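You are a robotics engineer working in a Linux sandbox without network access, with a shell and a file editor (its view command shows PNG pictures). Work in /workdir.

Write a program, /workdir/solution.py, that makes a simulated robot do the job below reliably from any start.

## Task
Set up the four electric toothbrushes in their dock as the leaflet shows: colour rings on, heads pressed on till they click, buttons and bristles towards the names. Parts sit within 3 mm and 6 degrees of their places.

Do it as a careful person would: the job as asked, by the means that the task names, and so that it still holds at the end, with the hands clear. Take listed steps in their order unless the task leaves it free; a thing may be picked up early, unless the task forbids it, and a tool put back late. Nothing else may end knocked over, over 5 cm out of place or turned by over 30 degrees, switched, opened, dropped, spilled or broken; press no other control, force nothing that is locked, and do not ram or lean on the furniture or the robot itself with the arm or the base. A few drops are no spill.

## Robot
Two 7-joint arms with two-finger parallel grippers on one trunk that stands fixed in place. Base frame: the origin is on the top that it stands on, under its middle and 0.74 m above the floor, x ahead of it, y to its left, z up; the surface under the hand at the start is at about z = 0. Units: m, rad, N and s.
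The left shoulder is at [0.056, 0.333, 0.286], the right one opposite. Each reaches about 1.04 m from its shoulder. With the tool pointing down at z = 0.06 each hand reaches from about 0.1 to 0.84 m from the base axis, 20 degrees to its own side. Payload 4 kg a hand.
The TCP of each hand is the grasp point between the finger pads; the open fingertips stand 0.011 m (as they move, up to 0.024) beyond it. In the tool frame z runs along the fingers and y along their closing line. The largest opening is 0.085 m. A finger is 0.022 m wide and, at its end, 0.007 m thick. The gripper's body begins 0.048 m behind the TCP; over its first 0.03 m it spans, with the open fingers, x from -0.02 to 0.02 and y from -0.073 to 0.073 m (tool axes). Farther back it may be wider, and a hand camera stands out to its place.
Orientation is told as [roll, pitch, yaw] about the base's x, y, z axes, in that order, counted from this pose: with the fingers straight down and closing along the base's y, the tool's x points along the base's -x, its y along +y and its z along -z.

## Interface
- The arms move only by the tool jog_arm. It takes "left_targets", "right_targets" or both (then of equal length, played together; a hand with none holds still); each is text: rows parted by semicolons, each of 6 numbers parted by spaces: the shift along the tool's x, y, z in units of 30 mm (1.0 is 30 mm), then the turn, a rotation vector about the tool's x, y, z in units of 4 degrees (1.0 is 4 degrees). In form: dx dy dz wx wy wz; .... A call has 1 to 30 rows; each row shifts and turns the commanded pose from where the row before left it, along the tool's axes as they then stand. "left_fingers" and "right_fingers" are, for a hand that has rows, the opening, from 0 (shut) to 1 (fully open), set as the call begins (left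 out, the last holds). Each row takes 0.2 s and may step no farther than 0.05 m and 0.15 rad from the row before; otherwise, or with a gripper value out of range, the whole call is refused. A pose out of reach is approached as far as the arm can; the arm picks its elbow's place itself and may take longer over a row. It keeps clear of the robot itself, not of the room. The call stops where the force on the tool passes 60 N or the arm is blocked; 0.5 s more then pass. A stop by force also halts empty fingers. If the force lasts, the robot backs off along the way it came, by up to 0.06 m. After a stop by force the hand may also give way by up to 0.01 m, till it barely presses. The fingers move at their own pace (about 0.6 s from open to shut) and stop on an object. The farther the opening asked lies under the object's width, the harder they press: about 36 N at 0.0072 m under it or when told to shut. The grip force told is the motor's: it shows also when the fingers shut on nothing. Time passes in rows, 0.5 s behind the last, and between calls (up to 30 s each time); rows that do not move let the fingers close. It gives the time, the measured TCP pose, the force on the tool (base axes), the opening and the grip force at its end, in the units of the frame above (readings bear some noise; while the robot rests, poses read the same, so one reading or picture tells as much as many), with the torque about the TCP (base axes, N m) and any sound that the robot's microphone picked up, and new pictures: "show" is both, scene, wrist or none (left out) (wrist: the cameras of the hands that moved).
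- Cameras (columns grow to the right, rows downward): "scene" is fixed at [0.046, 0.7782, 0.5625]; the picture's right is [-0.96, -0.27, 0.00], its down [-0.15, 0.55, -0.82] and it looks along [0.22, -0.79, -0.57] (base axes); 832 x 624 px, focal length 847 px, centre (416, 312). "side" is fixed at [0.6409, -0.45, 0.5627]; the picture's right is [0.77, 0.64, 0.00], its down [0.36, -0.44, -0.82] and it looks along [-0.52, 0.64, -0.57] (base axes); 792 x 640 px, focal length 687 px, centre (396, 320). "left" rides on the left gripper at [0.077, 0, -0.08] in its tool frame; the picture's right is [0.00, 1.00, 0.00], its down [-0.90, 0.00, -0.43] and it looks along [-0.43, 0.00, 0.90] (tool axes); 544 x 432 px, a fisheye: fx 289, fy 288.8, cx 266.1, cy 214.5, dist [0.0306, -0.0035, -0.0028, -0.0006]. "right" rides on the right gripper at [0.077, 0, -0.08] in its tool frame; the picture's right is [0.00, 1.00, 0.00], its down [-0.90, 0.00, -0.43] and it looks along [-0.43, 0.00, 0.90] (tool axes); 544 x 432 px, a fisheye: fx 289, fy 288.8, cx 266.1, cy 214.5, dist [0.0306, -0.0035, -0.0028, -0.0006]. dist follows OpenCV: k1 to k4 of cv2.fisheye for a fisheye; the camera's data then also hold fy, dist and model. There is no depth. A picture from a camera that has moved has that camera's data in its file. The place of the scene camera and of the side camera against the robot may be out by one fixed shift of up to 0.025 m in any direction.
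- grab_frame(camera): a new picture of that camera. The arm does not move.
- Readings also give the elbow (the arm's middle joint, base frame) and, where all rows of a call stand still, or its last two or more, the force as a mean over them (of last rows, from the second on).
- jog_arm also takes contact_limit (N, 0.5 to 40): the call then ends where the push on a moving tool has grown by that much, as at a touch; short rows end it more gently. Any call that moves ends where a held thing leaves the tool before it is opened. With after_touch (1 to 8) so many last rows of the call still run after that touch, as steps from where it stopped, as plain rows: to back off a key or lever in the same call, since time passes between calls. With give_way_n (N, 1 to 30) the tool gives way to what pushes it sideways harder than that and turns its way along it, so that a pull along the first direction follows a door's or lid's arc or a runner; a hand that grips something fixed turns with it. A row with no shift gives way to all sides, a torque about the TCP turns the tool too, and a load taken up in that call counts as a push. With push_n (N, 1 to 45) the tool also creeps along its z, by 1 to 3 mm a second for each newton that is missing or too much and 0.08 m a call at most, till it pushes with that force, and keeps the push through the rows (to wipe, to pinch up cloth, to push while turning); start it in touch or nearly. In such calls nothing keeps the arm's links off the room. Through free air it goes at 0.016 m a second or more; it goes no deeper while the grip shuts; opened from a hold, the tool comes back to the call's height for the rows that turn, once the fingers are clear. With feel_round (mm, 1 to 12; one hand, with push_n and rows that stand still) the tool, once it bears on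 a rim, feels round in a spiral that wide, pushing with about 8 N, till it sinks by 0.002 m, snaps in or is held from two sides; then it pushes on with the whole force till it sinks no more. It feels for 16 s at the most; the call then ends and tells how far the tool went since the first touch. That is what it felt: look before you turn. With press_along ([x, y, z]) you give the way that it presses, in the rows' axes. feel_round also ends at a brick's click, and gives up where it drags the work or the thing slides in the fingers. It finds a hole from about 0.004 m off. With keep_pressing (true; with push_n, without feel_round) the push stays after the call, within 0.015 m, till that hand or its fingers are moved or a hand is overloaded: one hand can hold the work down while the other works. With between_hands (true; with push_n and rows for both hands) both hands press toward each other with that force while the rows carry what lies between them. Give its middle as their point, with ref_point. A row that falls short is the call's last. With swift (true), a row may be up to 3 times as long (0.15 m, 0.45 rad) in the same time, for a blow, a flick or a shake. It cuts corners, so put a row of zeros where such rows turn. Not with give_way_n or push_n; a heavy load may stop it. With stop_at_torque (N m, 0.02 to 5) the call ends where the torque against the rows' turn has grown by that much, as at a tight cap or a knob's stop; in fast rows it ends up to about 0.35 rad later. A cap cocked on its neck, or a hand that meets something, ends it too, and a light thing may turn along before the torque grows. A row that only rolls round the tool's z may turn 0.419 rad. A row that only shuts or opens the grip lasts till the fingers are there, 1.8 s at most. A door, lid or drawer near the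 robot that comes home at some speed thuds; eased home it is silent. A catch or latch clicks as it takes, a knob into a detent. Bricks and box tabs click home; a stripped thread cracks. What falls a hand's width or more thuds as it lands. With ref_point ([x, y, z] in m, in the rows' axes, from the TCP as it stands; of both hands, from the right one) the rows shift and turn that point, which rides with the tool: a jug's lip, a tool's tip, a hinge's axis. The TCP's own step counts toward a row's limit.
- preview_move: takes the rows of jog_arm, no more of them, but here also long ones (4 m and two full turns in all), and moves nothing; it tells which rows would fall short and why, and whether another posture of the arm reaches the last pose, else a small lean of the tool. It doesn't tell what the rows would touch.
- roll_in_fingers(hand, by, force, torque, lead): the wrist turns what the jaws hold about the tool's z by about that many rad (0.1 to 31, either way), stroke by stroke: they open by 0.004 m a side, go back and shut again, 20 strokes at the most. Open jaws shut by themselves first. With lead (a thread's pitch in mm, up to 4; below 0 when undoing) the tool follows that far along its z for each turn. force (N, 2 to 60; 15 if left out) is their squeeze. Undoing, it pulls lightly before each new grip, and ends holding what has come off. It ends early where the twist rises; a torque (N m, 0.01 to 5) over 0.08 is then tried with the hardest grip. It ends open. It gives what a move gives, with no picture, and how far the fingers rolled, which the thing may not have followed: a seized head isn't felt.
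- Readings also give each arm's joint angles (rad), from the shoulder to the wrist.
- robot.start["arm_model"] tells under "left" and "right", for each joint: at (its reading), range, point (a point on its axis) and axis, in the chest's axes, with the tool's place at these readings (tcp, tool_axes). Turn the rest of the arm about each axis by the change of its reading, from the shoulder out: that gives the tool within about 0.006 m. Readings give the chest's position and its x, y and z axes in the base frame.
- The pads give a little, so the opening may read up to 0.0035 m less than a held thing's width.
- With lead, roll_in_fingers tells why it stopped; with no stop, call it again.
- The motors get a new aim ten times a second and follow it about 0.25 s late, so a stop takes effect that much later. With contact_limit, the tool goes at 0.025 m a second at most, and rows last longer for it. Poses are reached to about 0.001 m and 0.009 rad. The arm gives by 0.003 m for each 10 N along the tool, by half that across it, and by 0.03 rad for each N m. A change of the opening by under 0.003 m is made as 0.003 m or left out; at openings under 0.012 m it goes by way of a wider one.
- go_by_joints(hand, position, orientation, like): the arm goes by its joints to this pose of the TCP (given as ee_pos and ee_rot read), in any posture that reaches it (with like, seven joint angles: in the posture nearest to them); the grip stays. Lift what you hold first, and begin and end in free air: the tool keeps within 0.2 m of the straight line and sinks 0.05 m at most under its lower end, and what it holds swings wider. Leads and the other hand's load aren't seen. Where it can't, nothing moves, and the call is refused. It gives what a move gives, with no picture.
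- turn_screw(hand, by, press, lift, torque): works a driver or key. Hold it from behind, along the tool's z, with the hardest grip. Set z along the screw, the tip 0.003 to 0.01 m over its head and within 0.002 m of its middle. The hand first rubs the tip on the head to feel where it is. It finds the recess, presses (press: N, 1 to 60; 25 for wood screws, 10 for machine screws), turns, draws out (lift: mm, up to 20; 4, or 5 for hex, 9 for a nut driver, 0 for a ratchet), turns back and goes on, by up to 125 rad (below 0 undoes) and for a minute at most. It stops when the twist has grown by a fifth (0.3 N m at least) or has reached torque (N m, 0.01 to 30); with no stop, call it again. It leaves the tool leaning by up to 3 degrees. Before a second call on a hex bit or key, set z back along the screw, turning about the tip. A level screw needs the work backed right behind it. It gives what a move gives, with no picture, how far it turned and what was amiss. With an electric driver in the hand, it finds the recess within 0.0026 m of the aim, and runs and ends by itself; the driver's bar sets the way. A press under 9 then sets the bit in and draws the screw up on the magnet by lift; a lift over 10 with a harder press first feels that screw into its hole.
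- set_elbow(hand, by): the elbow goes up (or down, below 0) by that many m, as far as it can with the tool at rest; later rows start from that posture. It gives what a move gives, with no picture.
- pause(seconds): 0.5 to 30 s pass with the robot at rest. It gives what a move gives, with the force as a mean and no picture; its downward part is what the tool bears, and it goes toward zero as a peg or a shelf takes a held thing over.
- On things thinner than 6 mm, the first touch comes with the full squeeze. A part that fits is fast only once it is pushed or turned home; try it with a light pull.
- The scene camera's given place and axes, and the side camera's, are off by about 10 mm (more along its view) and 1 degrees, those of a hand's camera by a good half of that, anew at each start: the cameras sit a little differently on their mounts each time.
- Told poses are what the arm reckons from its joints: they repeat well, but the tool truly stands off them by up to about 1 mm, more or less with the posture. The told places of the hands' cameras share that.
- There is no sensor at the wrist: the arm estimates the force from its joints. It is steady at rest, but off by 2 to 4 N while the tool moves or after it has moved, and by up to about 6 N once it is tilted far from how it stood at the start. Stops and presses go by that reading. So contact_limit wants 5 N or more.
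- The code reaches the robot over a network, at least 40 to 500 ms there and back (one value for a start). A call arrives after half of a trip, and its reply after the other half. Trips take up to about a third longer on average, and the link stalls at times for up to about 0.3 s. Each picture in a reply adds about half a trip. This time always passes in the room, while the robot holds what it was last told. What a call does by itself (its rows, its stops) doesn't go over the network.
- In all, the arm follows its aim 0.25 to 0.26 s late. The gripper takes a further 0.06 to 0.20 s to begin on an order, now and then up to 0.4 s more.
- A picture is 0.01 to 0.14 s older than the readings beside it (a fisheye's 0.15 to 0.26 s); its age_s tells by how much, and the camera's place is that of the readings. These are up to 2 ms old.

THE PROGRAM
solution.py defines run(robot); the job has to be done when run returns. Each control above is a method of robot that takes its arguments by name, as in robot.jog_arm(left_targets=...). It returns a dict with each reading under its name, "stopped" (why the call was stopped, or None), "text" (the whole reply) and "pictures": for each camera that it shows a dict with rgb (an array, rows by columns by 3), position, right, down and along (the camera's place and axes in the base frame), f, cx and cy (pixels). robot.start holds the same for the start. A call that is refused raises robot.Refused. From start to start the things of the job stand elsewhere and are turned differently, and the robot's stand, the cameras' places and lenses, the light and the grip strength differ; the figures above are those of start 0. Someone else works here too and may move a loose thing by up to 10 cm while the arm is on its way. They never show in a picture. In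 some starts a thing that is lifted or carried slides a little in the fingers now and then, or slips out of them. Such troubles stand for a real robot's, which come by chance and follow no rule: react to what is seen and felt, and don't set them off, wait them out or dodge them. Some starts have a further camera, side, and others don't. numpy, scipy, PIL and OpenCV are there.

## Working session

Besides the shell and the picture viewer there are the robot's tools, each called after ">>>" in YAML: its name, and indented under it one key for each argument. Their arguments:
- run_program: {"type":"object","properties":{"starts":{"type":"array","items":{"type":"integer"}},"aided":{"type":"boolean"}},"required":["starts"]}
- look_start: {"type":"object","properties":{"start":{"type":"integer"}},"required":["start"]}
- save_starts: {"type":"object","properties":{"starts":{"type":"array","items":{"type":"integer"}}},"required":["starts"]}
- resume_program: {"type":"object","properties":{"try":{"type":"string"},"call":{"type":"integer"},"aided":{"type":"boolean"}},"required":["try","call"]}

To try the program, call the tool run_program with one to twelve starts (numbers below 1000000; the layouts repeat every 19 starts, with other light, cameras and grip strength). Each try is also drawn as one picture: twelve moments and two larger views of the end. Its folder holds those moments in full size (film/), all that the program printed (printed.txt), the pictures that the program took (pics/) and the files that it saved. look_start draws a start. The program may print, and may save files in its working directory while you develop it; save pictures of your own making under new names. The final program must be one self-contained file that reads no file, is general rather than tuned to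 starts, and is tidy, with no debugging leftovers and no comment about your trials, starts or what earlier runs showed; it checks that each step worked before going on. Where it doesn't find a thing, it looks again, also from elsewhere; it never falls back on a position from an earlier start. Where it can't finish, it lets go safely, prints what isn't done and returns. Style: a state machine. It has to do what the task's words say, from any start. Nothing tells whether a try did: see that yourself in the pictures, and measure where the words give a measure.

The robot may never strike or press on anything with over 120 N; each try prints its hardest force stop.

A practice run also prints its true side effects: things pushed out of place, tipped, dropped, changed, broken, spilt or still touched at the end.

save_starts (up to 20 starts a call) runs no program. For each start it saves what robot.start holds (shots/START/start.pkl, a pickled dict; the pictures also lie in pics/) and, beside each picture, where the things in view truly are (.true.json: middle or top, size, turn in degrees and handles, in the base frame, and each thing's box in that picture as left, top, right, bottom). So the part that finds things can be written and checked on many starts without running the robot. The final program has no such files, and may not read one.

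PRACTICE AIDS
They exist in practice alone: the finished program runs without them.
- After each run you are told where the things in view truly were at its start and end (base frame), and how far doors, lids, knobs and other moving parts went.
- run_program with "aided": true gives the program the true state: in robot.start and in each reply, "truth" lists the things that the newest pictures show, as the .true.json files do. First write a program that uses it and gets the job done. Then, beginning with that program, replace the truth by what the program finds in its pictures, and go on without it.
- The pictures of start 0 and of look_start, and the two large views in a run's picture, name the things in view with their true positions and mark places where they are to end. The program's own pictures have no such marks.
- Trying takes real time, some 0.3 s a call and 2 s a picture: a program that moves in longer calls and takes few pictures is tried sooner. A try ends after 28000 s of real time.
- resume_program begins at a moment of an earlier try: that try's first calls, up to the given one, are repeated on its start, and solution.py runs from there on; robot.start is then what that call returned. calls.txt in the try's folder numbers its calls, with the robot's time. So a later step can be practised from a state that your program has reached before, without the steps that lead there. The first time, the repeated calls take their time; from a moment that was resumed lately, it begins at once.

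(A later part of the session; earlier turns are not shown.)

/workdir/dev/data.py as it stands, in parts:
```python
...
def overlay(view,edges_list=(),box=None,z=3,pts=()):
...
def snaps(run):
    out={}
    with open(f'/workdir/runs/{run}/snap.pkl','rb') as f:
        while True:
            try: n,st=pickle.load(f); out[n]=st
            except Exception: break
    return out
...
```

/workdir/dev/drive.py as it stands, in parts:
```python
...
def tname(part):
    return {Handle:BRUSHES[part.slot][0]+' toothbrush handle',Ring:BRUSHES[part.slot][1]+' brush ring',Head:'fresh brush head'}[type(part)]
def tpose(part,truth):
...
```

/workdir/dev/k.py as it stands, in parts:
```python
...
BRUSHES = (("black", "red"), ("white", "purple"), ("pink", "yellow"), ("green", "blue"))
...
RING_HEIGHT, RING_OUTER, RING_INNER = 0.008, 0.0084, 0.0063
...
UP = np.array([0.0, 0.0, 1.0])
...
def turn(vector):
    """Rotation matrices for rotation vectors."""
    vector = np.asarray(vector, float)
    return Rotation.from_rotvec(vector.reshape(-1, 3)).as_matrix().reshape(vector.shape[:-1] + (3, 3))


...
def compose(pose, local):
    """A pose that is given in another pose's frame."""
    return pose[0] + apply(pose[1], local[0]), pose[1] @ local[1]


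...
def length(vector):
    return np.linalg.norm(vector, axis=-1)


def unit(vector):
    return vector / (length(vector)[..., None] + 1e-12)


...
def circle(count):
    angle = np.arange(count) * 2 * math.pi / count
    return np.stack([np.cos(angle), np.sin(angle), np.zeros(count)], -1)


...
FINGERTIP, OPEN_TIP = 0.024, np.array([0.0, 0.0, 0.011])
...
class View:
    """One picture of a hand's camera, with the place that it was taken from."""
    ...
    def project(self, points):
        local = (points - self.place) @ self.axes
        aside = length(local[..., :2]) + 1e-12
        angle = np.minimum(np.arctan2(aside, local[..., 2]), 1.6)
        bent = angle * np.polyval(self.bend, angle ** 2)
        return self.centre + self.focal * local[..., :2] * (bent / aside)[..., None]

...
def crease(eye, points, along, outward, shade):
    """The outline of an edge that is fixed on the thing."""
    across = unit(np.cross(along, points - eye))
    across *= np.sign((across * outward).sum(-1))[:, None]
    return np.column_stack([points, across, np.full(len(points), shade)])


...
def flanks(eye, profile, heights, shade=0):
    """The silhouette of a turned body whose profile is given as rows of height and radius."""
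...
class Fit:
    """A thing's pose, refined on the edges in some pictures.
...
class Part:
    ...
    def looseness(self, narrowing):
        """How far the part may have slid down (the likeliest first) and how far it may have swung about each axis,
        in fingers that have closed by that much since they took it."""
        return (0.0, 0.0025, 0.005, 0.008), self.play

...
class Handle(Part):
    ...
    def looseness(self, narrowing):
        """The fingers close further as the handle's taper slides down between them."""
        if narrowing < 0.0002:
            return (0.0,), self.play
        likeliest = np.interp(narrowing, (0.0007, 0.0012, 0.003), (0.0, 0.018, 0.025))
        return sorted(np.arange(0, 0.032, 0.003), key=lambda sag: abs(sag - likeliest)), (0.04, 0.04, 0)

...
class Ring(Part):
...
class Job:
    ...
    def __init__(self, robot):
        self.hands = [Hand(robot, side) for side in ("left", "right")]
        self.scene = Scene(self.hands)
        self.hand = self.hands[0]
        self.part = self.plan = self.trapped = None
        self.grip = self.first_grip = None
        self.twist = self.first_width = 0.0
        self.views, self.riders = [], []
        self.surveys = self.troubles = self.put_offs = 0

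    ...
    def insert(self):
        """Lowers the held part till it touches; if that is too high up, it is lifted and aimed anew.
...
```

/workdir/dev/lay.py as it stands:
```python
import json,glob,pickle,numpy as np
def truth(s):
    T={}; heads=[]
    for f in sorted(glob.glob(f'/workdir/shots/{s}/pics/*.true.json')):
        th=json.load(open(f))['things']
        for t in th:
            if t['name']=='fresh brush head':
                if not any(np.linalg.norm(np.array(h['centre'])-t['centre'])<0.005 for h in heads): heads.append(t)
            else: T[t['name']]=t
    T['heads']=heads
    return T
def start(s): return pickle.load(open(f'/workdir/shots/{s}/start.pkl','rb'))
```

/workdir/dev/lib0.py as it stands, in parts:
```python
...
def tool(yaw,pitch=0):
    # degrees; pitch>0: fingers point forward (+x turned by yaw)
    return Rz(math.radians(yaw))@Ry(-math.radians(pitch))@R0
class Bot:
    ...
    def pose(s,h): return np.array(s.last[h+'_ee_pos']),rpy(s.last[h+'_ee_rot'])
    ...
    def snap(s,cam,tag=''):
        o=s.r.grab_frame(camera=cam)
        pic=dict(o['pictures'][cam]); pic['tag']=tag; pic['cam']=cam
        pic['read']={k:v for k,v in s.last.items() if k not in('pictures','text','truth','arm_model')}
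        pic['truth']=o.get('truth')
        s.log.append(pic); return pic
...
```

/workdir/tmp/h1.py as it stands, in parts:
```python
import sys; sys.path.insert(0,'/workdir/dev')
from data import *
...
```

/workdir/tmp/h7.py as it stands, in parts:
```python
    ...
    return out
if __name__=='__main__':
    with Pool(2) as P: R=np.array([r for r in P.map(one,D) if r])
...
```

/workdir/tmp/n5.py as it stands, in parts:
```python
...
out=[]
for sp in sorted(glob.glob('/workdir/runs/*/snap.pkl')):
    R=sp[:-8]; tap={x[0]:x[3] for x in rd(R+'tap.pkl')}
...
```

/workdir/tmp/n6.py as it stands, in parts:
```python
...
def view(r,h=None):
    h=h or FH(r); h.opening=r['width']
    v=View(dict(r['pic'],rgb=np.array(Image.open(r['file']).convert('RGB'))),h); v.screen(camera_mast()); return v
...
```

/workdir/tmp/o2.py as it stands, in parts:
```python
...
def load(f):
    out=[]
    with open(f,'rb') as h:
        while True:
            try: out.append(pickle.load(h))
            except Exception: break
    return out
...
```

```bash
cd /workdir; cat src/c_hand.py; sed -n 1,130p src/b_kin.py; python - <<'E'
import pickle,glob,collections
for f in sorted(glob.glob('runs/*/tap.pkl')):
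    last={}; seen=collections.Counter()
    with open(f,'rb') as h:
        while True:
            try: n,name,kw,o=pickle.load(h)
            except Exception: break
            if isinstance(o,dict):
                for t in o.get('truth') or []:
                    if 'ring' in t['name']: last[t['name']]=t
    odd=[(k[:6],t['tilt'],t['centre'][2]) for k,t in last.items() if t['tilt']>10]
    if odd: print(f,odd)
E
```

```text
# ---------------------------------------------------------------- motion

class Hand:
    """One arm with its gripper and camera."""

    def __init__(self, robot, side):
        self.robot, self.side = robot, side
        self.chain = Chain(robot.start, side)
        self.inward = -1 if side == "left" else 1
        self.rest = np.array([0.3 * self.inward, -0.4, 0, 0.4, 0, 1.6, 0]) * self.chain.signs
        self.resting = False
        self.mount = np.zeros(3), np.eye(3)
        self.table_tint = np.array([0.31, -0.29, 4.6])
        self.offsets = []
        self.note(robot.start)
        self.aim = self.pose

    def note(self, reply):
        """Takes in the readings of a reply; poses are told in the frame that the camera's place is told in."""
        read = {key[len(self.side) + 1:]: value for key, value in reply.items() if key.startswith(self.side + "_")}
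        self.joints = np.array(read["joint angles"])
        self.opening = read["width"]
        self.force = np.array(read.get("mean force", read["force"]))
        self.clicked = any(line.startswith("heard") and ("snap" in line or "click" in line)
                           for line in reply.get("text", "").splitlines())
        position = np.array(read["ee_pos"])
        axes = Rotation.from_euler("xyz", read["ee_rot"]).as_matrix() @ TOOL_DOWN
        picture = reply.get("pictures", {}).get(self.side)
        if picture is not None:
            self.view = View(picture, self)
            seen_position, seen_axes = self.view.tool
            self.offsets.append([*(seen_position - position), *turn_of(seen_axes @ axes.T)])
        offset = np.median(self.offsets[-9:], 0) if self.offsets else np.zeros(6)
        self.pose = position + offset[:3], turn(offset[3:]) @ axes

    def _rows(self, pose, step):
        start, start_axes = self.aim
        shift, spin = pose[0] - start, turn_of(start_axes.T @ pose[1])
        count = max(1, math.ceil(length(shift) / step), math.ceil(length(spin) / min(0.14, 6 * step)))
        return [[*shift @ start_axes @ turn(spin * i / count) / count / 0.03, *np.degrees(spin / count) / 4]
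                for i in range(count)]

    def _targets(self, rows):
        return {self.side + "_targets": "; ".join(" ".join(f"{value:.5f}" for value in row) for row in rows)}

    def _call(self, control, **arguments):
        """Tells whether the call ended at a touch that it was to stop at; any other stop is trouble."""
        try:
            reply = control(**arguments)
        except self.robot.Refused as refusal:
            raise Refusal(f"a move was refused: {refusal}") from None
        self.note(reply)
        stopped = reply["stopped"]
        if stopped:
            self.aim = self.pose
            if not ("contact_limit" in arguments and "asked" in stopped):
                raise Trouble(stopped)
        return bool(stopped)

    def can_reach(self, pose):
        return "fall short" not in self.robot.preview_move(**self._targets(self._rows(pose, 0.045)))["text"]

    def glide(self, pose, step=0.035, touch=None, look=False):
        """Goes straight to a pose. With touch, ends at that force and tells whether it did."""
        rows = self._rows(pose, step) + [[0] * 6] * (3 if look else 0)
        for i in range(0, len(rows), 30):
            options = {"contact_limit": touch} if touch else {}
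            if look and i + 30 >= len(rows):
                options["show"] = "wrist"
            if self._call(self.robot.jog_arm, **self._targets(rows[i:i + 30]), **options):
                return True
        astray = length(self.pose[0] - pose[0]) > 0.002 or length(turn_of(self.pose[1].T @ pose[1])) > 0.02
        self.aim = self.pose if astray else pose
        return False

    def wait(self):
        self._call(self.robot.jog_arm, **self._targets([[0] * 6] * 3))

    def look(self):
        self._call(self.robot.jog_arm, **self._targets([[0] * 6] * 2), show="wrist")

    def fingers(self, opening):
        self._call(self.robot.jog_arm, **self._targets([[0] * 6]), **{self.side + "_fingers": opening / OPEN})

    def open_wide(self):
        if self.opening < OPEN - 0.001:
            self.fingers(OPEN)

    def push_home(self, floor, force):
        """Pushes straight down in small steps, up to that force or down to that height; tells whether it clicked."""
        start, unloaded = self.pose[0], self.force[2]
        clicked = self.clicked
        while not clicked and self.force[2] - unloaded < force and self.pose[0][2] > floor:
            drift = (self.pose[0] - start) * (1, 1, 0)
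            goal = self.aim[0] - 0.6 * drift - 0.002 * UP, self.aim[1]
            self._call(self.robot.jog_arm, **self._targets(self._rows(goal, 0.001) + [[0] * 6] * 2))
            self.aim, clicked = goal, self.clicked
        eased = raised(self.aim, 0.0003 * max(self.force[2] - unloaded, 0))
        self._call(self.robot.jog_arm, **self._targets(self._rows(eased, 0.004)))
        self.aim = eased
        return clicked

    def travel(self, goal, space, spheres):
        """Goes to a posture by a clear way that keeps as high over the table as its ends allow."""
        tips, tools, _, _ = self.chain.forward(np.array([self.joints, goal]))
        lowest = (tips[:, 2:] + tools[:, 2] @ spheres[:, :3].T - spheres[:, 3]).min()
        space = Space(space)
        space.add_box(np.zeros(3), np.eye(3), (2, 2, min(lowest - 0.015, CRUISE - 0.025)))
        stops = self.chain.route(self.joints, goal, space, spheres)
        self.resting = False
        for start, end in zip(stops, stops[1:]):
            self._swing(start, end)
        if length(self.pose[0] - tips[1]) > 0.02:
            raise Trouble("the arm did not get where it was sent")
        self.resting = goal is self.rest

    def _swing(self, start, end):
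        """Goes along a line in joint space, in legs along which the tool goes nearly straight.

        A long leg that the robot refuses is halved; a short one is done as a glide.
        """
        tips, tools, _, _ = self.chain.forward(np.linspace(start, end, 13))
        sags = min(tips[0, 2], tips[-1, 2]) - tips[:, 2].min() > 0.02
        if length(tips - np.linspace(tips[0], tips[-1], 13)).max() < 0.1 and not sags:
            angles = Rotation.from_matrix(tools[-1] @ TOOL_DOWN).as_euler("xyz")
            try:
                self._call(self.robot.go_by_joints, hand=self.side, position=tips[-1].tolist(),
                           orientation=angles.tolist(), like=end.tolist())
                self.aim = self.pose
                return
            except Refusal:
                if np.abs(end - start).max() < 0.7:
                    self.glide((tips[-1], tools[-1]))
                    return
        self._swing(start, (start + end) / 2)
        self._swing((start + end) / 2, end)

# ---------------------------------------------------------------- kinematics and clearance

FINGERTIP, OPEN_TIP = 0.024, np.array([0.0, 0.0, 0.011])
OPEN = 0.085
JOINT_MARGIN = 0.28
CRUISE, LEAST_RISE = 0.21, 0.095
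WAYS_UP = UP + 0.35 * np.concatenate([[0 * UP], circle(6)])
CAMERA_PLACE = np.array([0.077, 0.0, -0.08])
CAMERA_AXES = about_y(-0.4442) @ about_z(math.pi / 2)
HAND_BULK = np.array([[0, 0, 0, 0.03], [0, 0, -0.06, 0.07], [0.05, 0, -0.12, 0.055], [0, 0, -0.14, 0.05],
                      [0, 0, -0.22, 0.05]])


def hand_spheres(opening, leeway=0.0):
    """The gripper as spheres (x, y, z, radius) in the tool's frame, with safety margins less the leeway."""
    half = opening / 2
    finger = [(x, half + 0.004, 0.020, 0.0055) for x in (-0.007, 0.007)]
    finger += [(x, half + 0.0075, z, 0.010) for x in (-0.004, 0.004) for z in (0.010, 0.0, -0.010)]
    finger += [(x, half + y, -0.023, 0.013) for x in (-0.006, 0.006) for y in (0.010, 0.027)]
    finger += [(0.0, half + 0.029 + (0.033 - half) * s, -0.030 - 0.038 * s, 0.014) for s in (0.2, 0.6, 1.0)]
    finger += [(x, half / 2 + 0.010, -0.040, 0.014) for x in (-0.010, 0.010)]
    finger += [(0.0, 0.042, -0.080, 0.020), (0.0, 0.018, -0.067, 0.026), (0.066, 0.022, -0.148, 0.034)]
    body = [(0.0, 0.0, -z, 0.050) for z in (0.115, 0.15, 0.19, 0.23, 0.27)]
    body += [(-0.040, 0.0, -0.098, 0.034), (0.083, 0.0, -0.093, 0.029)]
    return np.array(finger + [(x, -y, z, r) for x, y, z, r in finger] + body) - (0, 0, 0, leeway)


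def hand_boxes(opening):
    """What the hand's camera sees of the gripper, as boxes (middle, half size) in the tool's frame."""
    half = opening / 2
    tip = FINGERTIP - 0.057 + math.sqrt(0.057 ** 2 - (half - 0.005) ** 2)
    finger = [((0, half + 0.004, tip - 0.019), (0.0118, 0.0045, 0.0198)),
              ((0, half + 0.012, tip - 0.032), (0.0118, 0.005, 0.016)),
              ((0, half + 0.021, tip - 0.064), (0.019, 0.017, 0.027)),
              ((0, 0.035, -0.097), (0.021, 0.036, 0.04))]
    return [(np.array(middle) * (1, side, 1), size) for middle, size in finger for side in (1, -1)]


def from_segment(points, start, end):
    along = end - start
    share = np.clip(((points - start) * along).sum(-1) / (along * along).sum(-1), 0, 1)
    return length(points - start - share[..., None] * along)


class Space:
    """Solid things: what an arm has to keep clear of, and what a camera cannot see through."""

    def __init__(self, *others):
        self.capsules = [capsule for other in others for capsule in other.capsules]
        self.boxes = [box for other in others for box in other.boxes]
        self.fields = [field for other in others for field in other.fields]

    def add_capsule(self, start, end, radius):
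        self.capsules.append([*start, *end, radius])

    def add_box(self, middle, axes, half):
        self.boxes.append((np.asarray(middle), axes, np.asarray(half)))

    def distance(self, points):
        flat = points.reshape(-1, 3)
        parts = [self._distance(flat[i:i + 8000]) for i in range(0, len(flat), 8000)]
        return np.concatenate(parts + [[]]).reshape(points.shape[:-1])

    def _distance(self, points):
        table = np.array(self.capsules)
        start, along, radius = table[:, :3], table[:, 3:6] - table[:, :3], table[:, 6]
        way = unit(along)
        ahead = points @ way.T - (start * way).sum(1)
        share = np.clip(ahead, 0, length(along))
        square = (points ** 2).sum(1)[:, None] - 2 * points @ start.T + (start ** 2).sum(1)
        nearest = (np.sqrt(np.abs(square - share * (2 * ahead - share))) - radius).min(1)
        for middle, axes, half in self.boxes:
            beyond = np.abs((points - middle) @ axes) - half
            nearest = np.minimum(nearest, length(np.maximum(beyond, 0)) + np.minimum(beyond.max(1), 0))
        for field in self.fields:
            nearest = np.minimum(nearest, field(points))
        return nearest

    def depth(self, eye, rays):
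        """How far the eye sees along each ray."""
        depth = np.full(len(rays), np.inf)
        for *ends, radius in self.capsules:
            start, end = np.reshape(ends, (2, 3))
            way = unit(end - start)
            slant = rays @ way
            share = ((eye - start) @ way - slant * (rays @ (eye - start))) / (1.000001 - slant ** 2)
            nearest = start + np.clip(share, 0, length(end - start))[:, None] * way - eye
            ahead = (nearest * rays).sum(1)
            inside = radius ** 2 + ahead ** 2 - (nearest ** 2).sum(1)
            depth = np.where((inside > 0) & (ahead > 0), np.minimum(depth, ahead - np.sqrt(np.abs(inside))), depth)
        for middle, axes, half in self.boxes:
            shares = (np.array([-half, half])[:, None] - (eye - middle) @ axes) / (rays @ axes + 1e-12)
            enters, leaves = shares.min(0).max(1), shares.max(0).min(1)
            depth = np.where((enters < leaves) & (leaves > 0), np.minimum(depth, enters), depth)
        return depth

    def hides(self, eye, points):
        return self.depth(eye, unit(points - eye)) < length(points - eye)

    def hand_room(self, position, axes, spheres):
        """Least clearance of the hand at each pose; the fingertips may come down to the table."""
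        centres = position[..., None, :] + spheres[:, :3] @ inverse(axes)
        over_table = np.where(spheres[:, 2] > -0.015, 1.0, centres[..., 2])
        return (np.minimum(self.distance(centres), over_table) - spheres[:, 3]).min(-1)


class Chain:
    """The seven joints of one arm; every method takes many postures at once."""

    def __init__(self, start, side):
        model = start["arm_model"][side]
        origin, chest = np.array(start["chest position"]), np.array(start["chest axes"]).T
        self.rest = np.array(model["at"])
        self.low, self.high = np.array(model["range"]).T
        self.points = np.array(model["point"]) @ chest.T + origin
        self.axes = unit(np.array(model["axis"]) @ chest.T)
        self.tcp = chest @ model["tcp"] + origin
        self.tool = turn(turn_of(chest @ np.array(model["tool_axes"]).T))
        self.cross = np.array([np.cross(np.eye(3), axis) for axis in self.axes])
        tip, self.straight_tool, points, axes = self.forward(np.zeros(7))
        self.signs = np.sign(axes[np.arange(7), [2, 1, 2, 1, 2, 1, 2]])
        self.foot = np.append(points[0, :2], 0.0)
        self.shoulder = self.foot + UP * points[1, 2]
        self.upper, self.fore, self.hand = np.diff([*points[[1, 3, 5], 2], tip[2]])

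    def forward(self, joints):
        """The tool's position and axes, and the joints' points and axes."""
        change = np.asarray(joints) - self.rest
        rotation = np.broadcast_to(np.eye(3), change.shape[:-1] + (3, 3))
runs/013_start1/tap.pkl [('red br', 180, 0.164)]
runs/014_start40/tap.pkl [('blue b', 95, 0.008)]
runs/014_start41/tap.pkl [('purple', 180, 0.004)]
runs/014_start42/tap.pkl [('red br', 180, 0.164)]
runs/014_start47/tap.pkl [('purple', 180, 0.164), ('yellow', 180, 0.164)]
runs/016_start62/tap.pkl [('yellow', 180, 0.164)]
runs/017_start64/tap.pkl [('red br', 95, 0.008), ('purple', 180, 0.004)]
runs/017_start65/tap.pkl [('purple', 180, 0.004)]
runs/017_start67/tap.pkl [('red br', 95, 0.008)]
runs/017_start68/tap.pkl [('red br', 180, 0.004), ('purple', 95, 0.008)]
runs/017_start69/tap.pkl [('red br', 95, 0.008), ('purple', 180, 0.004)]
runs/019_start65/tap.pkl [('purple', 180, 0.004)]
runs/020_start65/tap.pkl [('purple', 180, 0.164)]
runs/028_start78/tap.pkl [('red br', 180, 0.164)]
runs/028_start80/tap.pkl [('blue b', 180, 0.164)]
```

```bash
cd /workdir; cp -r src src_bak13; cd tmp; export OPENBLAS_NUM_THREADS=1; cat > g1.py <<'E'
import sys; sys.path.insert(0,'/workdir/dev')
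from data import *
from k import *
from multiprocessing import Pool
def one(run):
    out=[]
    try:
        S=snaps(run); ns={n for n,st in S.items() if st.get('part') in (4,5,6,7) and st['state'] in('GRASP','INSERT')}
        if not ns: return out
        m=S[max(ns)]['mount']['left']
        H,V=load(run,only=ns if isinstance(m,tuple) else ns|set(range(30)))
        for v in V:
            if v.n not in ns or not v.truth: continue
            st=v.st; i=st['part']; t=[t for t in v.truth if t['name']==BRUSHES[i-4][1]+' brush ring']
            if not t: continue
            m=st['mount'][v.hand.side]; m=m if isinstance(m,tuple) else v.hand.mount
            pic=dict(v.reply['pictures'][v.hand.side])
            out.append(dict(run=run,n=v.n,state=st['state'],slot=i-4,held=st['held'] is not None,pic=pic,mount=m,opening=v.opening,pose=st['parts'][i]['pose'],first_grip=st.get('first_grip'),truth=t[0],dist=length(v.place-t[0]['centre']),tint=v.hand.table_tint))
    except Exception as e: print(run,repr(e))
    return out
if __name__=='__main__':
    runs=sorted(os.path.basename(os.path.dirname(f)) for f in glob.glob('/workdir/runs/*/snap.pkl'))
    with Pool(2) as P: D=sum(P.map(one,runs,1),[])
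    D=[d for d in D if d['dist']<0.22]
    pickle.dump(D,open('g1.pkl','wb'))
    import collections
    print(len(D),collections.Counter((d['held'],min((0,95,180),key=lambda a:abs(a-d['truth']['tilt']))) for d in D))
E
time python g1.py
```

```text
013_start9 IndexError('list index out of range')
014_start40 IndexError('list index out of range')
014_start47 IndexError('list index out of range')
015_start46 IndexError('list index out of range')
015_start49 IndexError('list index out of range')
015_start50 IndexError('list index out of range')
016_start45 IndexError('list index out of range')
016_start53 IndexError('list index out of range')
016_start55 IndexError('list index out of range')
016_start61 IndexError('list index out of range')
016_start63 IndexError('list index out of range')
017_start64 IndexError('list index out of range')
017_start65 IndexError('list index out of range')
017_start67 IndexError('list index out of range')
017_start69 IndexError('list index out of range')
024_start71 IndexError('list index out of range')
024_start72 IndexError('list index out of range')
013_start1 IndexError('list index out of range')
014_start42 IndexError('list index out of range')
015_start44 IndexError('list index out of range')
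015_start48 IndexError('list index out of range')
015_start52 IndexError('list index out of range')
016_start51 IndexError('list index out of range')
016_start54 IndexError('list index out of range')
016_start62 IndexError('list index out of range')
017_start66 IndexError('list index out of range')
017_start68 IndexError('list index out of range')
020_start65 IndexError('list index out of range')
024_start74 IndexError('list index out of range')
024_start75 IndexError('list index out of range')
024_start76 IndexError('list index out of range')
409 Counter({(True, 0): 225, (False, 0): 155, (True, 180): 12, (False, 95): 10, (False, 180): 5, (True, 95): 2})
real	0m22.833s
user	0m39.724s
sys	0m2.023s
```

```bash
cd /workdir/tmp; export OPENBLAS_NUM_THREADS=1; python - <<'E'
import sys; sys.path.insert(0,'/workdir/dev')
from data import *
import traceback
for run in ('014_start47','024_start71'):
    S=snaps(run); print(list(S)[:20], S[min(S)].keys(), S[min(S)]['mount'])
    try: load(run,only=set(range(30)))
    except Exception: print(traceback.format_exc()[-700:])
E
```

```text
[5, 6, 8, 10, 11, 12, 16, 17, 19, 21, 22, 23, 25, 31, 36, 42, 44, 47, 51, 53] dict_keys(['dock', 'holder', 'parts', 'held', 'grip', 'first_grip', 'mount', 'state', 'part']) {'left': (array([0., 0., 0.]), array([[1., 0., 0.],
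       [0., 1., 0.],
       [0., 0., 1.]])), 'right': (array([0., 0., 0.]), array([[1., 0., 0.],
       [0., 1., 0.],
       [0., 0., 1.]]))}
Traceback (most recent call last):
  File "<stdin>", line 6, in <module>
  File "/workdir/dev/data.py", line 72, in load
    m=V[-1].st['mount'][s]
      ~^^^^
IndexError: list index out of range

[6, 7, 9, 11, 12, 13, 17, 18, 20, 22, 23, 24, 26, 28, 33, 35, 37, 40, 43, 46] dict_keys(['dock', 'holder', 'parts', 'held', 'grip', 'first_grip', 'mount', 'state', 'part']) {'left': (array([0., 0., 0.]), array([[1., 0., 0.],
       [0., 1., 0.],
       [0., 0., 1.]])), 'right': (array([0., 0., 0.]), array([[1., 0., 0.],
       [0., 1., 0.],
       [0., 0., 1.]]))}
Traceback (most recent call last):
  File "<stdin>", line 6, in <module>
  File "/workdir/dev/data.py", line 72, in load
    m=V[-1].st['mount'][s]
      ~^^^^
IndexError: list index out of range
```

```bash
cd /workdir; ls runs/014_start47 runs/024_start71 runs/028_start78 runs/020_start65; ls runs/014_start47/pics | head -3; df -h . | tail -1
```

```text
runs/014_start47:
calls.txt
film.png
log.txt
printed.txt
snap.pkl
solution.py
tap.pkl

runs/020_start65:
calls.txt
film.png
log.txt
printed.txt
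snap.pkl
solution.py
tap.pkl

runs/024_start71:
calls.txt
film.png
log.txt
printed.txt
snap.pkl
solution.py
tap.pkl

runs/028_start78:
calls.txt
film
film.png
log.txt
pics
printed.txt
snap.pkl
solution.py
tap.pkl
/dev/vda        252G  9.4G   72G  12% /ls: cannot access 'runs/014_start47/pics': No such file or directory
```

```bash
cd /workdir/tmp; export OPENBLAS_NUM_THREADS=1; cat > g2.py <<'E'
import sys; sys.path.insert(0,'/workdir/dev')
from data import *
from k import *
from multiprocessing import Pool
np.set_printoptions(precision=2,suppress=True,linewidth=220)
D=pickle.load(open('g1.pkl','rb'))
def view_of(d):
    h=type('H',(),dict(mount=d['mount'],opening=d['opening'],table_tint=d['tint']))(); return View(d['pic'],h)
def outline(foot,top,ifoot,itop,H=0.008):
    def f(eye):
        spokes = circle(28)
        near = spokes @ eye > RING_OUTER
        def edge(radius, height, where, shade=0):
            return crease(eye, radius * spokes + height * UP, np.cross(UP, spokes), spokes, shade)[where]
        edges = [edge(top, H, ~near), edge(itop, H, near), edge(foot, 0, near), edge(itop, H, ~near, -1),
                 flanks(eye, ((0, foot), (H, top)), np.linspace(0.002, 0.006, 3))]
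        if length(eye) < 0.16:
            through = length(RING_INNER * spokes[:, :2] + eye[:2] * RING_HEIGHT / eye[2]) < RING_INNER - 0.001
            edges += [edge(top, H, spokes @ eye > 0.6 * length(eye[:2]), 1), edge(ifoot, 0, through)]
        return np.concatenate(edges)
    return f
def fit(d,v,o,z=0.0005):
    t=d['truth']; best=None
    for sh in (0*UP,*(0.002*circle(4))):
        f=Fit(o,(np.array(t['centre'])-0.004*UP+sh,np.eye(3)),[v],(0.003,0.003,z,0.003,0.003,1e-4),4)
        if best is None or f.strength>best.strength: best=f
    return best
U=[d for d in D if not d['held'] and d['truth']['tilt']<2 and d['dist']<0.135 and d['truth']['centre'][2]<0.006][::3]
VU=[view_of(d) for d in U]
def score(p): 
    F=[fit(d,v,outline(*np.array(p)/1000)) for d,v in zip(U,VU)]
    return np.mean([f.strength for f in F]),np.mean([f.support for f in F])
if __name__=='__main__':
    print(len(U))
    ims=[]
    for d in [d for d in D if not d['held'] and d['truth']['tilt']>170]+U[:7]:
        v=view_of(d); f=fit(d,v,outline(0.0084,0.0084,0.0063,0.0063)); x,y=v.project(f.pose[0]+0.004*UP).astype(int)
        ims.append(overlay(v,f.edges,box=(x-32,y-32,x+32,y+32),z=6)); print(d['run'],d['n'],d['dist'],d['truth'])
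    cv2.imwrite('v1.png',np.vstack([np.hstack(ims[i:i+4]) for i in (0,4,8)]))
    p=[8.4,8.4,6.3,6.3]; best=score(p); print(p,best)
    with Pool(2) as P:
        for it in range(8):
            C=[list(np.array(p)+s*0.2*np.eye(4)[i]) for i in range(4) for s in (1,-1)]+[list(np.array(p)+s*0.2*np.array(w)) for s in (1,-1) for w in ([1,-1,0,0],[0,0,1,1])]
            R=P.map(score,C); i=int(np.argmax([r[0] for r in R]))
            if R[i][0]<=best[0]: break
            p,best=C[i],R[i]; print(np.array(p),best)
E
time python g2.py
```

```text
21
028_start78 454 0.12987057993089615 {'name': 'red brush ring', 'centre': [0.451, -0.235, 0.004], 'size': [0.018, 0.017, 0.008], 'yaw': 153.0, 'tilt': 180, 'foot_top_z': [0.0, 0.008]}
028_start78 457 0.11194807971872354 {'name': 'red brush ring', 'centre': [0.451, -0.235, 0.004], 'size': [0.018, 0.017, 0.008], 'yaw': 153.0, 'tilt': 180, 'foot_top_z': [0.0, 0.008]}
028_start80 405 0.16851947848053947 {'name': 'blue brush ring', 'centre': [0.061, -0.27, 0.004], 'size': [0.018, 0.017, 0.008], 'yaw': -161.0, 'tilt': 180, 'foot_top_z': [0.0, 0.008]}
028_start80 407 0.13449519364558182 {'name': 'blue brush ring', 'centre': [0.061, -0.27, 0.004], 'size': [0.018, 0.017, 0.008], 'yaw': -161.0, 'tilt': 180, 'foot_top_z': [0.0, 0.008]}
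028_start80 410 0.12716754186889406 {'name': 'blue brush ring', 'centre': [0.061, -0.27, 0.004], 'size': [0.018, 0.017, 0.008], 'yaw': -161.0, 'tilt': 180, 'foot_top_z': [0.0, 0.008]}
028_start77 263 0.12359608559411803 {'name': 'yellow brush ring', 'centre': [0.151, -0.298, 0.004], 'size': [0.018, 0.017, 0.008], 'yaw': 59.0, 'tilt': 0, 'foot_top_z': [0.0, 0.008]}
028_start78 430 0.12950223284732035 {'name': 'red brush ring', 'centre': [0.434, -0.241, 0.004], 'size': [0.018, 0.017, 0.008], 'yaw': 143.0, 'tilt': 0, 'foot_top_z': [0.0, 0.008]}
028_start78 505 0.11482520656106301 {'name': 'yellow brush ring', 'centre': [0.381, -0.539, 0.004], 'size': [0.018, 0.017, 0.008], 'yaw': -177.0, 'tilt': 0, 'foot_top_z': [0.0, 0.008]}
028_start79 263 0.13023159107353377 {'name': 'purple brush ring', 'centre': [0.34, 0.164, 0.004], 'size': [0.018, 0.017, 0.008], 'yaw': -16.0, 'tilt': 0, 'foot_top_z': [0.0, 0.008]}
028_start80 284 0.1270027758150856 {'name': 'purple brush ring', 'centre': [0.307, -0.08, 0.004], 'size': [0.018, 0.017, 0.008], 'yaw': 144.0, 'tilt': 0, 'foot_top_z': [0.0, 0.008]}
028_start81 212 0.11739535564010625 {'name': 'purple brush ring', 'centre': [0.074, 0.181, 0.004], 'size': [0.018, 0.017, 0.008], 'yaw': 77.0, 'tilt': 0, 'foot_top_z': [0.0, 0.008]}
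028_start81 265 0.12343138976084374 {'name': 'blue brush ring', 'centre': [-0.043, 0.21, 0.004], 'size': [0.018, 0.017, 0.008], 'yaw': -86.0, 'tilt': 0, 'foot_top_z': [0.0, 0.008]}
[8.4, 8.4, 6.3, 6.3] (np.float64(89.79034522795082), np.float64(0.6324879774801557))
[8.6 8.2 6.3 6.3] (np.float64(102.07336664770946), np.float64(0.7173193769558266))
[8.8 8.2 6.3 6.3] (np.float64(106.03616446420334), np.float64(0.7554887578454698))
[8.8 8.2 6.5 6.5] (np.float64(108.62506581890548), np.float64(0.7781090403051719))
[9.  8.2 6.5 6.5] (np.float64(109.06249813319357), np.float64(0.7819382457433047))
real	0m21.349s
user	0m37.046s
sys	0m0.412s
```

View /workdir/tmp/v1.png

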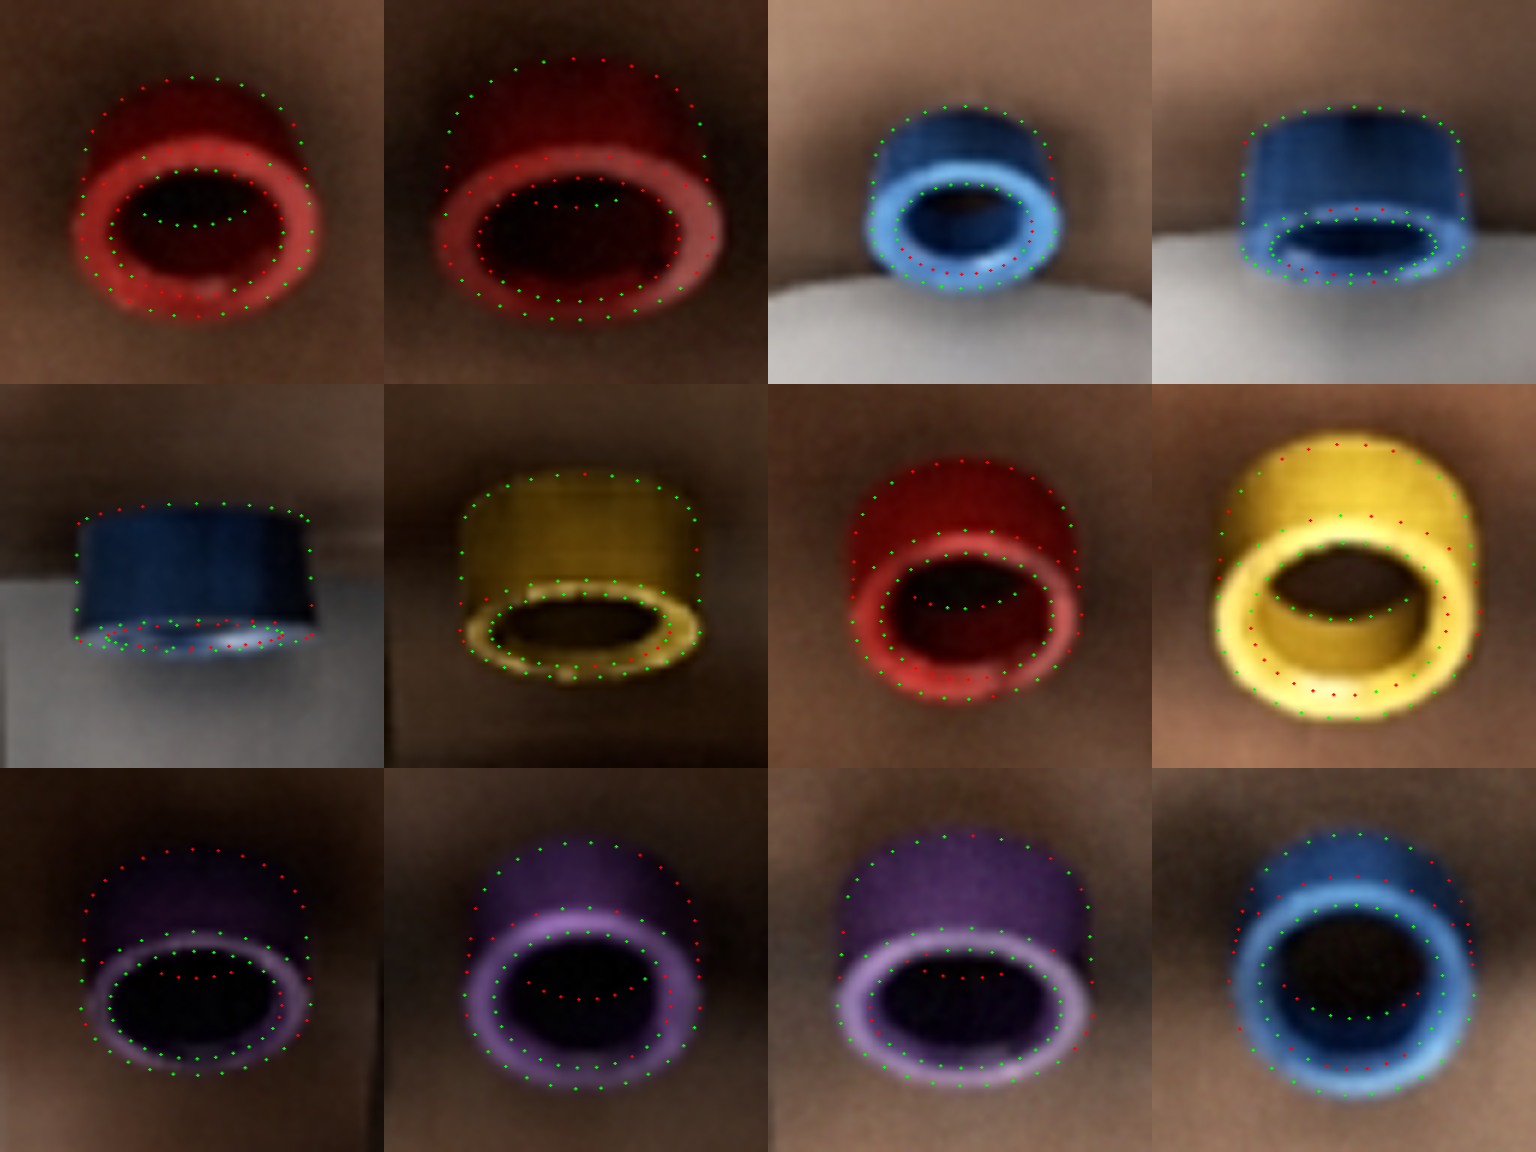

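```bash
cd /workdir/tmp; export OPENBLAS_NUM_THREADS=1; cat > g3.py <<'E'
from g2 import *
OU,OI=outline(0.0089,0.0082,0.0065,0.0065),outline(0.0082,0.0089,0.0065,0.0065)
def one(d):
    v=view_of(d); return [(f.strength,f.support) for f in (fit(d,v,OU),fit(d,v,OI))]
if __name__=='__main__':
    E=[d for d in D if not d['held'] and not 10<d['truth']['tilt']<170]
    with Pool(2) as P: R=np.array(P.map(one,E))
    r=R[:,1,0]/R[:,0,0]; dist=np.array([d['dist'] for d in E]); inv=np.array([d['truth']['tilt']>90 for d in E])
    for lo,hi in((0,0.125),(0.125,0.15),(0.15,0.19),(0.19,0.22)):
        m=(dist>lo)&(dist<=hi); print(lo,hi,'up',(m&~inv).sum(),np.percentile(r[m&~inv],[0,10,50,90,100]) if (m&~inv).any() else '', 'inv',r[m&inv])
    for d,x,q in zip(E,r,R):
        if x>0.9: print(d['run'],d['n'],round(d['dist'],3),d['truth']['tilt'],d['truth']['centre'],round(x,2),q.ravel())
E
time python g3.py
```

```text
0 0.125 up 28 [0.46 0.53 0.66 0.86 1.12] inv [1.85]
0.125 0.15 up 83 [0.46 0.53 0.61 0.76 1.27] inv [1.42 1.26 1.24]
0.15 0.19 up 39 [0.55 0.59 0.7  0.89 1.16] inv [1.11]
0.19 0.22 up 5 [0.79 0.83 0.9  0.96 0.97] inv []
028_start77 304 0.219 0 [0.092, 0.128, 0.164] 0.97 [82.49  0.89 79.72  0.85]
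028_start78 454 0.13 180 [0.451, -0.235, 0.004] 1.42 [ 78.48   0.56 111.26   0.82]
028_start78 457 0.112 180 [0.451, -0.235, 0.004] 1.85 [47.52  0.41 87.84  0.74]
028_start80 405 0.169 180 [0.061, -0.27, 0.004] 1.11 [77.33  0.63 86.2   0.68]
028_start80 407 0.134 180 [0.061, -0.27, 0.004] 1.26 [ 89.04   0.74 112.41   0.96]
028_start80 410 0.127 180 [0.061, -0.27, 0.004] 1.24 [44.62  0.51 55.46  0.61]
028_start81 234 0.115 0 [0.094, -0.134, 0.004] 0.95 [94.61  0.77 90.15  0.73]
029_start100 144 0.159 0 [0.07, 0.039, 0.004] 0.99 [58.16  0.56 57.69  0.52]
032_start86 181 0.161 0 [0.104, -0.033, 0.004] 1.16 [28.27  0.32 32.66  0.35]
032_start86 184 0.136 0 [0.104, -0.033, 0.004] 1.14 [16.57  0.25 18.93  0.32]
035_start127 30 0.212 0 [0.214, -0.056, 0.164] 0.94 [85.87  0.74 81.08  0.69]
035_start127 97 0.14 0 [0.078, 0.024, 0.004] 1.27 [5.45 0.09 6.93 0.12]
036_start130 51 0.216 0 [0.19, -0.064, 0.164] 0.9 [90.89  0.9  81.87  0.81]
037_start130 128 0.151 0 [0.122, -0.022, 0.004] 1.12 [52.62  0.37 59.02  0.44]
037_start130 131 0.131 0 [0.122, -0.022, 0.004] 0.96 [48.49  0.42 46.71  0.43]
059_start1088 172 0.16 0 [0.07, 0.039, 0.004] 0.98 [52.97  0.63 52.13  0.48]
059_start159 364 0.119 0 [0.452, 0.132, 0.004] 1.12 [18.24  0.38 20.46  0.38]
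real	0m5.726s
user	0m9.719s
sys	0m0.341s
```

```bash
cd /workdir/tmp; export OPENBLAS_NUM_THREADS=1; cat > g4.py <<'E'
from g3 import *
ims=[]
for run,n in (('028_start81',234),('029_start100',144),('032_start86',181),('032_start86',184),('035_start127',97),('037_start130',128),('037_start130',131),('059_start1088',172),('059_start159',364)):
    d=[d for d in D if d['run']==run and d['n']==n][0]; v=view_of(d)
    for o in (OU,OI):
        f=fit(d,v,o); x,y=v.project(np.array(d['truth']['centre'])).astype(int); ims.append(overlay(v,f.edges,box=(x-33,y-33,x+33,y+33),z=4))
cv2.imwrite('v1.png',np.vstack([np.hstack(ims[i:i+6]) for i in (0,6,12)]))
E
python g4.py
```

```text
(no output)
```

View /workdir/tmp/v1.png

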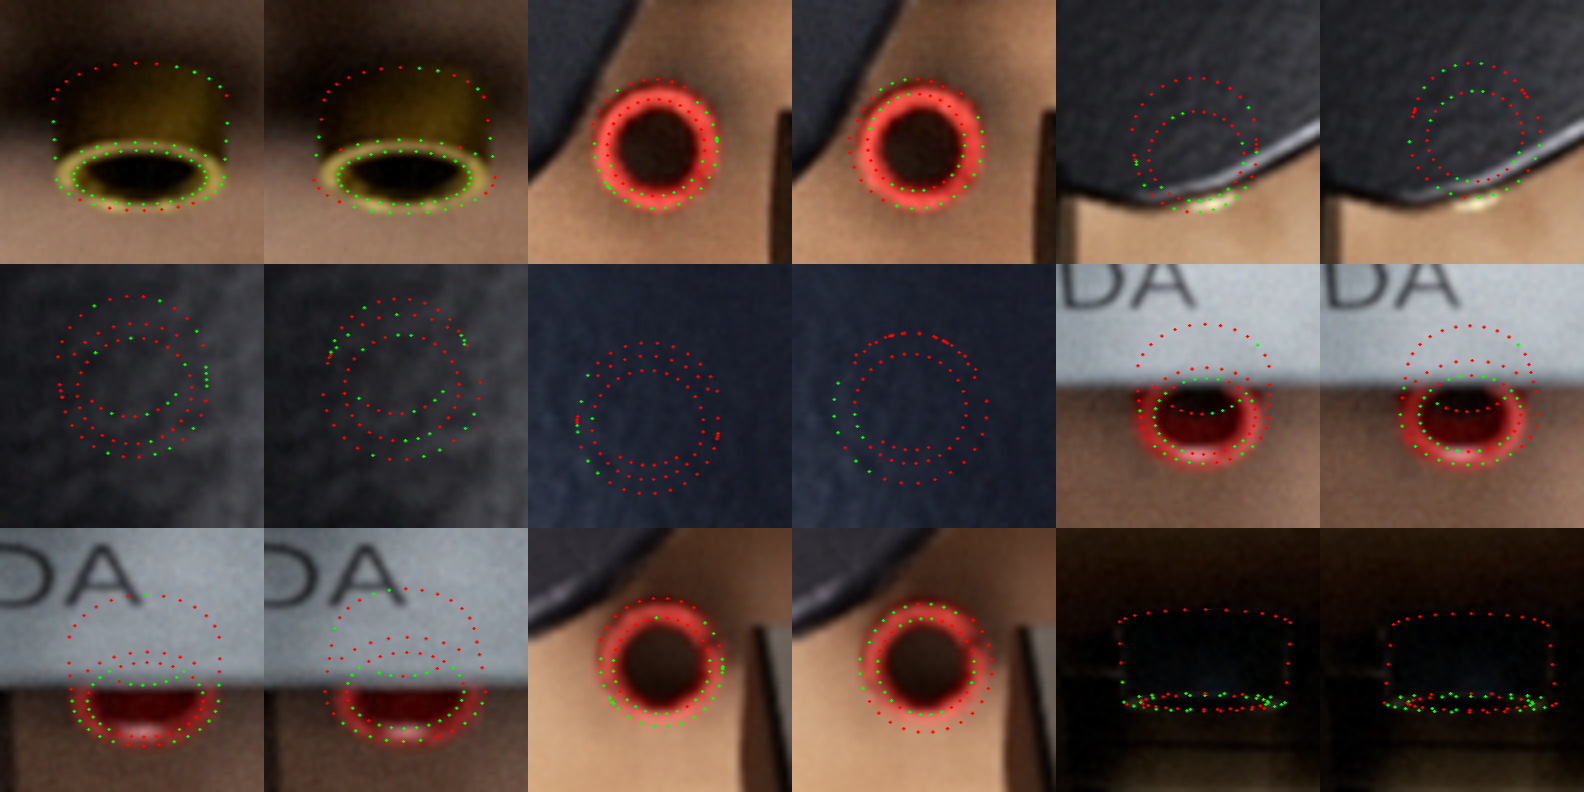

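```bash
cd /workdir/tmp; export OPENBLAS_NUM_THREADS=1; cat > g5.py <<'E'
from g3 import *
OO=outline(0.0084,0.0084,0.0063,0.0063)
def held(view,first_grip,outline):
    part=Ring(0); sags,play=part.looseness(0)
    position,axes=compose(view.tool,first_grip); pads=view.tool[0]+(FINGERTIP-part.bite)*view.tool[1][:,2]
    ahead=unit(np.cross(view.tool[1][:,1],axes[:,2])); frame=np.stack([ahead,np.cross(axes[:,2],ahead),axes[:,2]],-1)
    spread=(0.0003,0.001,0.002,*(np.array(play)/2+1e-4))
    swings=[times*angle*axis for angle,axis in zip(play[:2],frame.T) if angle>0.02 for times in (1,-1,2,-2)]
    out=[]
    for s in sags:
        for swing in [0*UP]+swings:
            pose=pads+turn(swing)@(position-s*axes[:,2]-pads),turn(swing)@axes
            fit=Fit(outline,pose,[view],spread,3,None,frame,pads); out.append((fit.strength*(fit.support>0.3)/(1+20*s+2*length(swing)),fit))
    return max(out,key=lambda o:o[0])[1]
def one(d):
    v=view_of(d); out=[]
    for o in (OO,OU,OI):
        f=held(v,d['first_grip'],o); mid=f.pose[0]+0.004*f.pose[1][:,2]
        out.append([f.strength,f.support,*((mid-d['truth']['centre'])@v.tool[1]*1000),*((f.pose[0]-compose(v.tool,d['first_grip'])[0])@v.tool[1]*1000)])
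    return out
if __name__=='__main__':
    E=[d for d in D if d['held'] and not 10<d['truth']['tilt']<170]
    with Pool(2) as P: R=np.array(P.map(one,E))
    inv=np.array([d['truth']['tilt']>90 for d in E]); r=R[:,2,0]/np.maximum(R[:,1,0],1)
    print('up',np.percentile(r[~inv],[0,10,50,90,97,100]),'inv',r[inv],R[inv,2,1])
    print('mean',R[~inv].mean(0),'std',R[~inv].std(0),sep='\n')
    for d,x,q in zip(E,r,R):
        if x>1.0: print(d['run'],d['n'],d['truth']['tilt'],round(x,2),q[1:,:2].ravel())
E
time python g5.py
```

```text
up [0.58 0.67 0.81 1.04 1.24 1.57] inv [1.47 1.67 1.66 1.03 1.12 1.12 1.27 1.27 1.14 1.17 1.07 1.29] [0.87 0.62 0.65 0.71 0.74 0.74 0.78 0.72 0.79 0.76 0.72 0.83]
mean
[[65.41  0.59 -0.74 -0.17 -0.27  0.1   0.01  0.08]
 [72.16  0.66 -0.79 -0.19 -0.37  0.09 -0.02 -0.03]
 [59.01  0.54 -0.95 -0.22  0.36 -0.15 -0.05  0.7 ]]
std
[[15.73  0.12  2.38  0.78  6.04  0.96  0.64  0.7 ]
 [19.37  0.14  2.35  0.8   5.94  1.04  0.67  0.86]
 [13.35  0.09  2.26  0.81  6.01  0.84  0.6   1.03]]
028_start78 461 180 1.47 [62.21  0.56 91.51  0.87]
028_start78 463 177 1.67 [39.4   0.39 65.63  0.62]
028_start78 465 179 1.66 [41.63  0.41 68.95  0.65]
028_start78 509 0 1.04 [47.37  0.52 49.29  0.56]
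028_start79 249 7 1.01 [87.18  0.71 87.87  0.66]
028_start79 290 0 1.33 [54.7   0.49 72.96  0.61]
028_start80 414 180 1.03 [50.54  0.73 51.92  0.71]
028_start80 417 180 1.12 [68.22  0.73 76.42  0.74]
028_start80 419 179 1.12 [67.29  0.71 75.55  0.74]
028_start80 423 180 1.27 [61.29  0.66 77.84  0.78]
028_start80 427 180 1.27 [55.98  0.66 70.87  0.72]
028_start80 431 179 1.14 [69.86  0.73 79.71  0.79]
028_start80 435 180 1.17 [66.01  0.69 77.04  0.76]
028_start80 439 179 1.07 [62.62  0.76 66.89  0.72]
028_start80 443 179 1.29 [65.86  0.75 84.72  0.83]
028_start81 220 0 1.29 [6.29 0.14 8.1  0.17]
028_start81 242 0 1.05 [59.32  0.57 62.35  0.61]
029_start100 151 0 1.01 [35.24  0.41 35.62  0.46]
029_start100 154 2 1.05 [39.12  0.38 40.89  0.44]
029_start100 156 1 1.23 [42.25  0.38 52.13  0.51]
032_start82 177 0 1.07 [45.6   0.5  48.94  0.48]
032_start82 179 5 1.25 [41.47  0.49 51.68  0.49]
032_start83 276 1 1.01 [45.77  0.57 46.39  0.52]
032_start83 293 0 1.22 [58.61  0.44 71.68  0.6 ]
032_start86 164 0 1.16 [41.24  0.52 47.66  0.59]
035_start127 69 3 1.02 [66.28  0.57 67.39  0.63]
036_start130 64 6 1.0 [54.19  0.51 54.39  0.52]
037_start130 210 0 1.01 [69.16  0.58 70.15  0.62]
044_start82 41 3 1.57 [36.72  0.5  57.63  0.56]
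046_start154 293 0 1.35 [35.18  0.4  47.46  0.53]
046_start154 317 0 1.11 [67.13  0.6  74.41  0.68]
059_start1088 179 0 1.02 [39.69  0.45 40.3   0.45]
059_start1088 181 1 1.14 [35.5   0.45 40.33  0.41]
059_start1088 183 1 1.18 [43.74  0.42 51.74  0.53]
059_start1088 223 0 1.12 [35.54  0.33 39.98  0.38]
059_start1088 227 1 1.1 [31.41  0.36 34.62  0.4 ]
059_start1088 229 1 1.17 [34.16  0.34 39.83  0.44]
059_start157 246 0 1.0 [50.4   0.49 50.41  0.46]
059_start157 249 5 1.05 [44.64  0.34 47.08  0.38]
059_start158 159 1 1.04 [57.55  0.56 59.61  0.59]
059_start158 161 1 1.12 [57.57  0.59 64.37  0.64]
059_start158 178 0 1.32 [51.88  0.63 68.27  0.77]
059_start159 368 0 1.12 [75.91  0.76 84.89  0.75]
059_start159 372 3 1.04 [76.41  0.75 79.66  0.7 ]
059_start159 374 2 1.0 [75.77  0.76 75.8   0.71]
059_start160 194 1 1.04 [72.13  0.59 74.81  0.58]
059_start160 213 1 1.35 [46.64  0.45 63.06  0.59]
real	0m42.636s
user	1m18.650s
sys	0m0.466s
```

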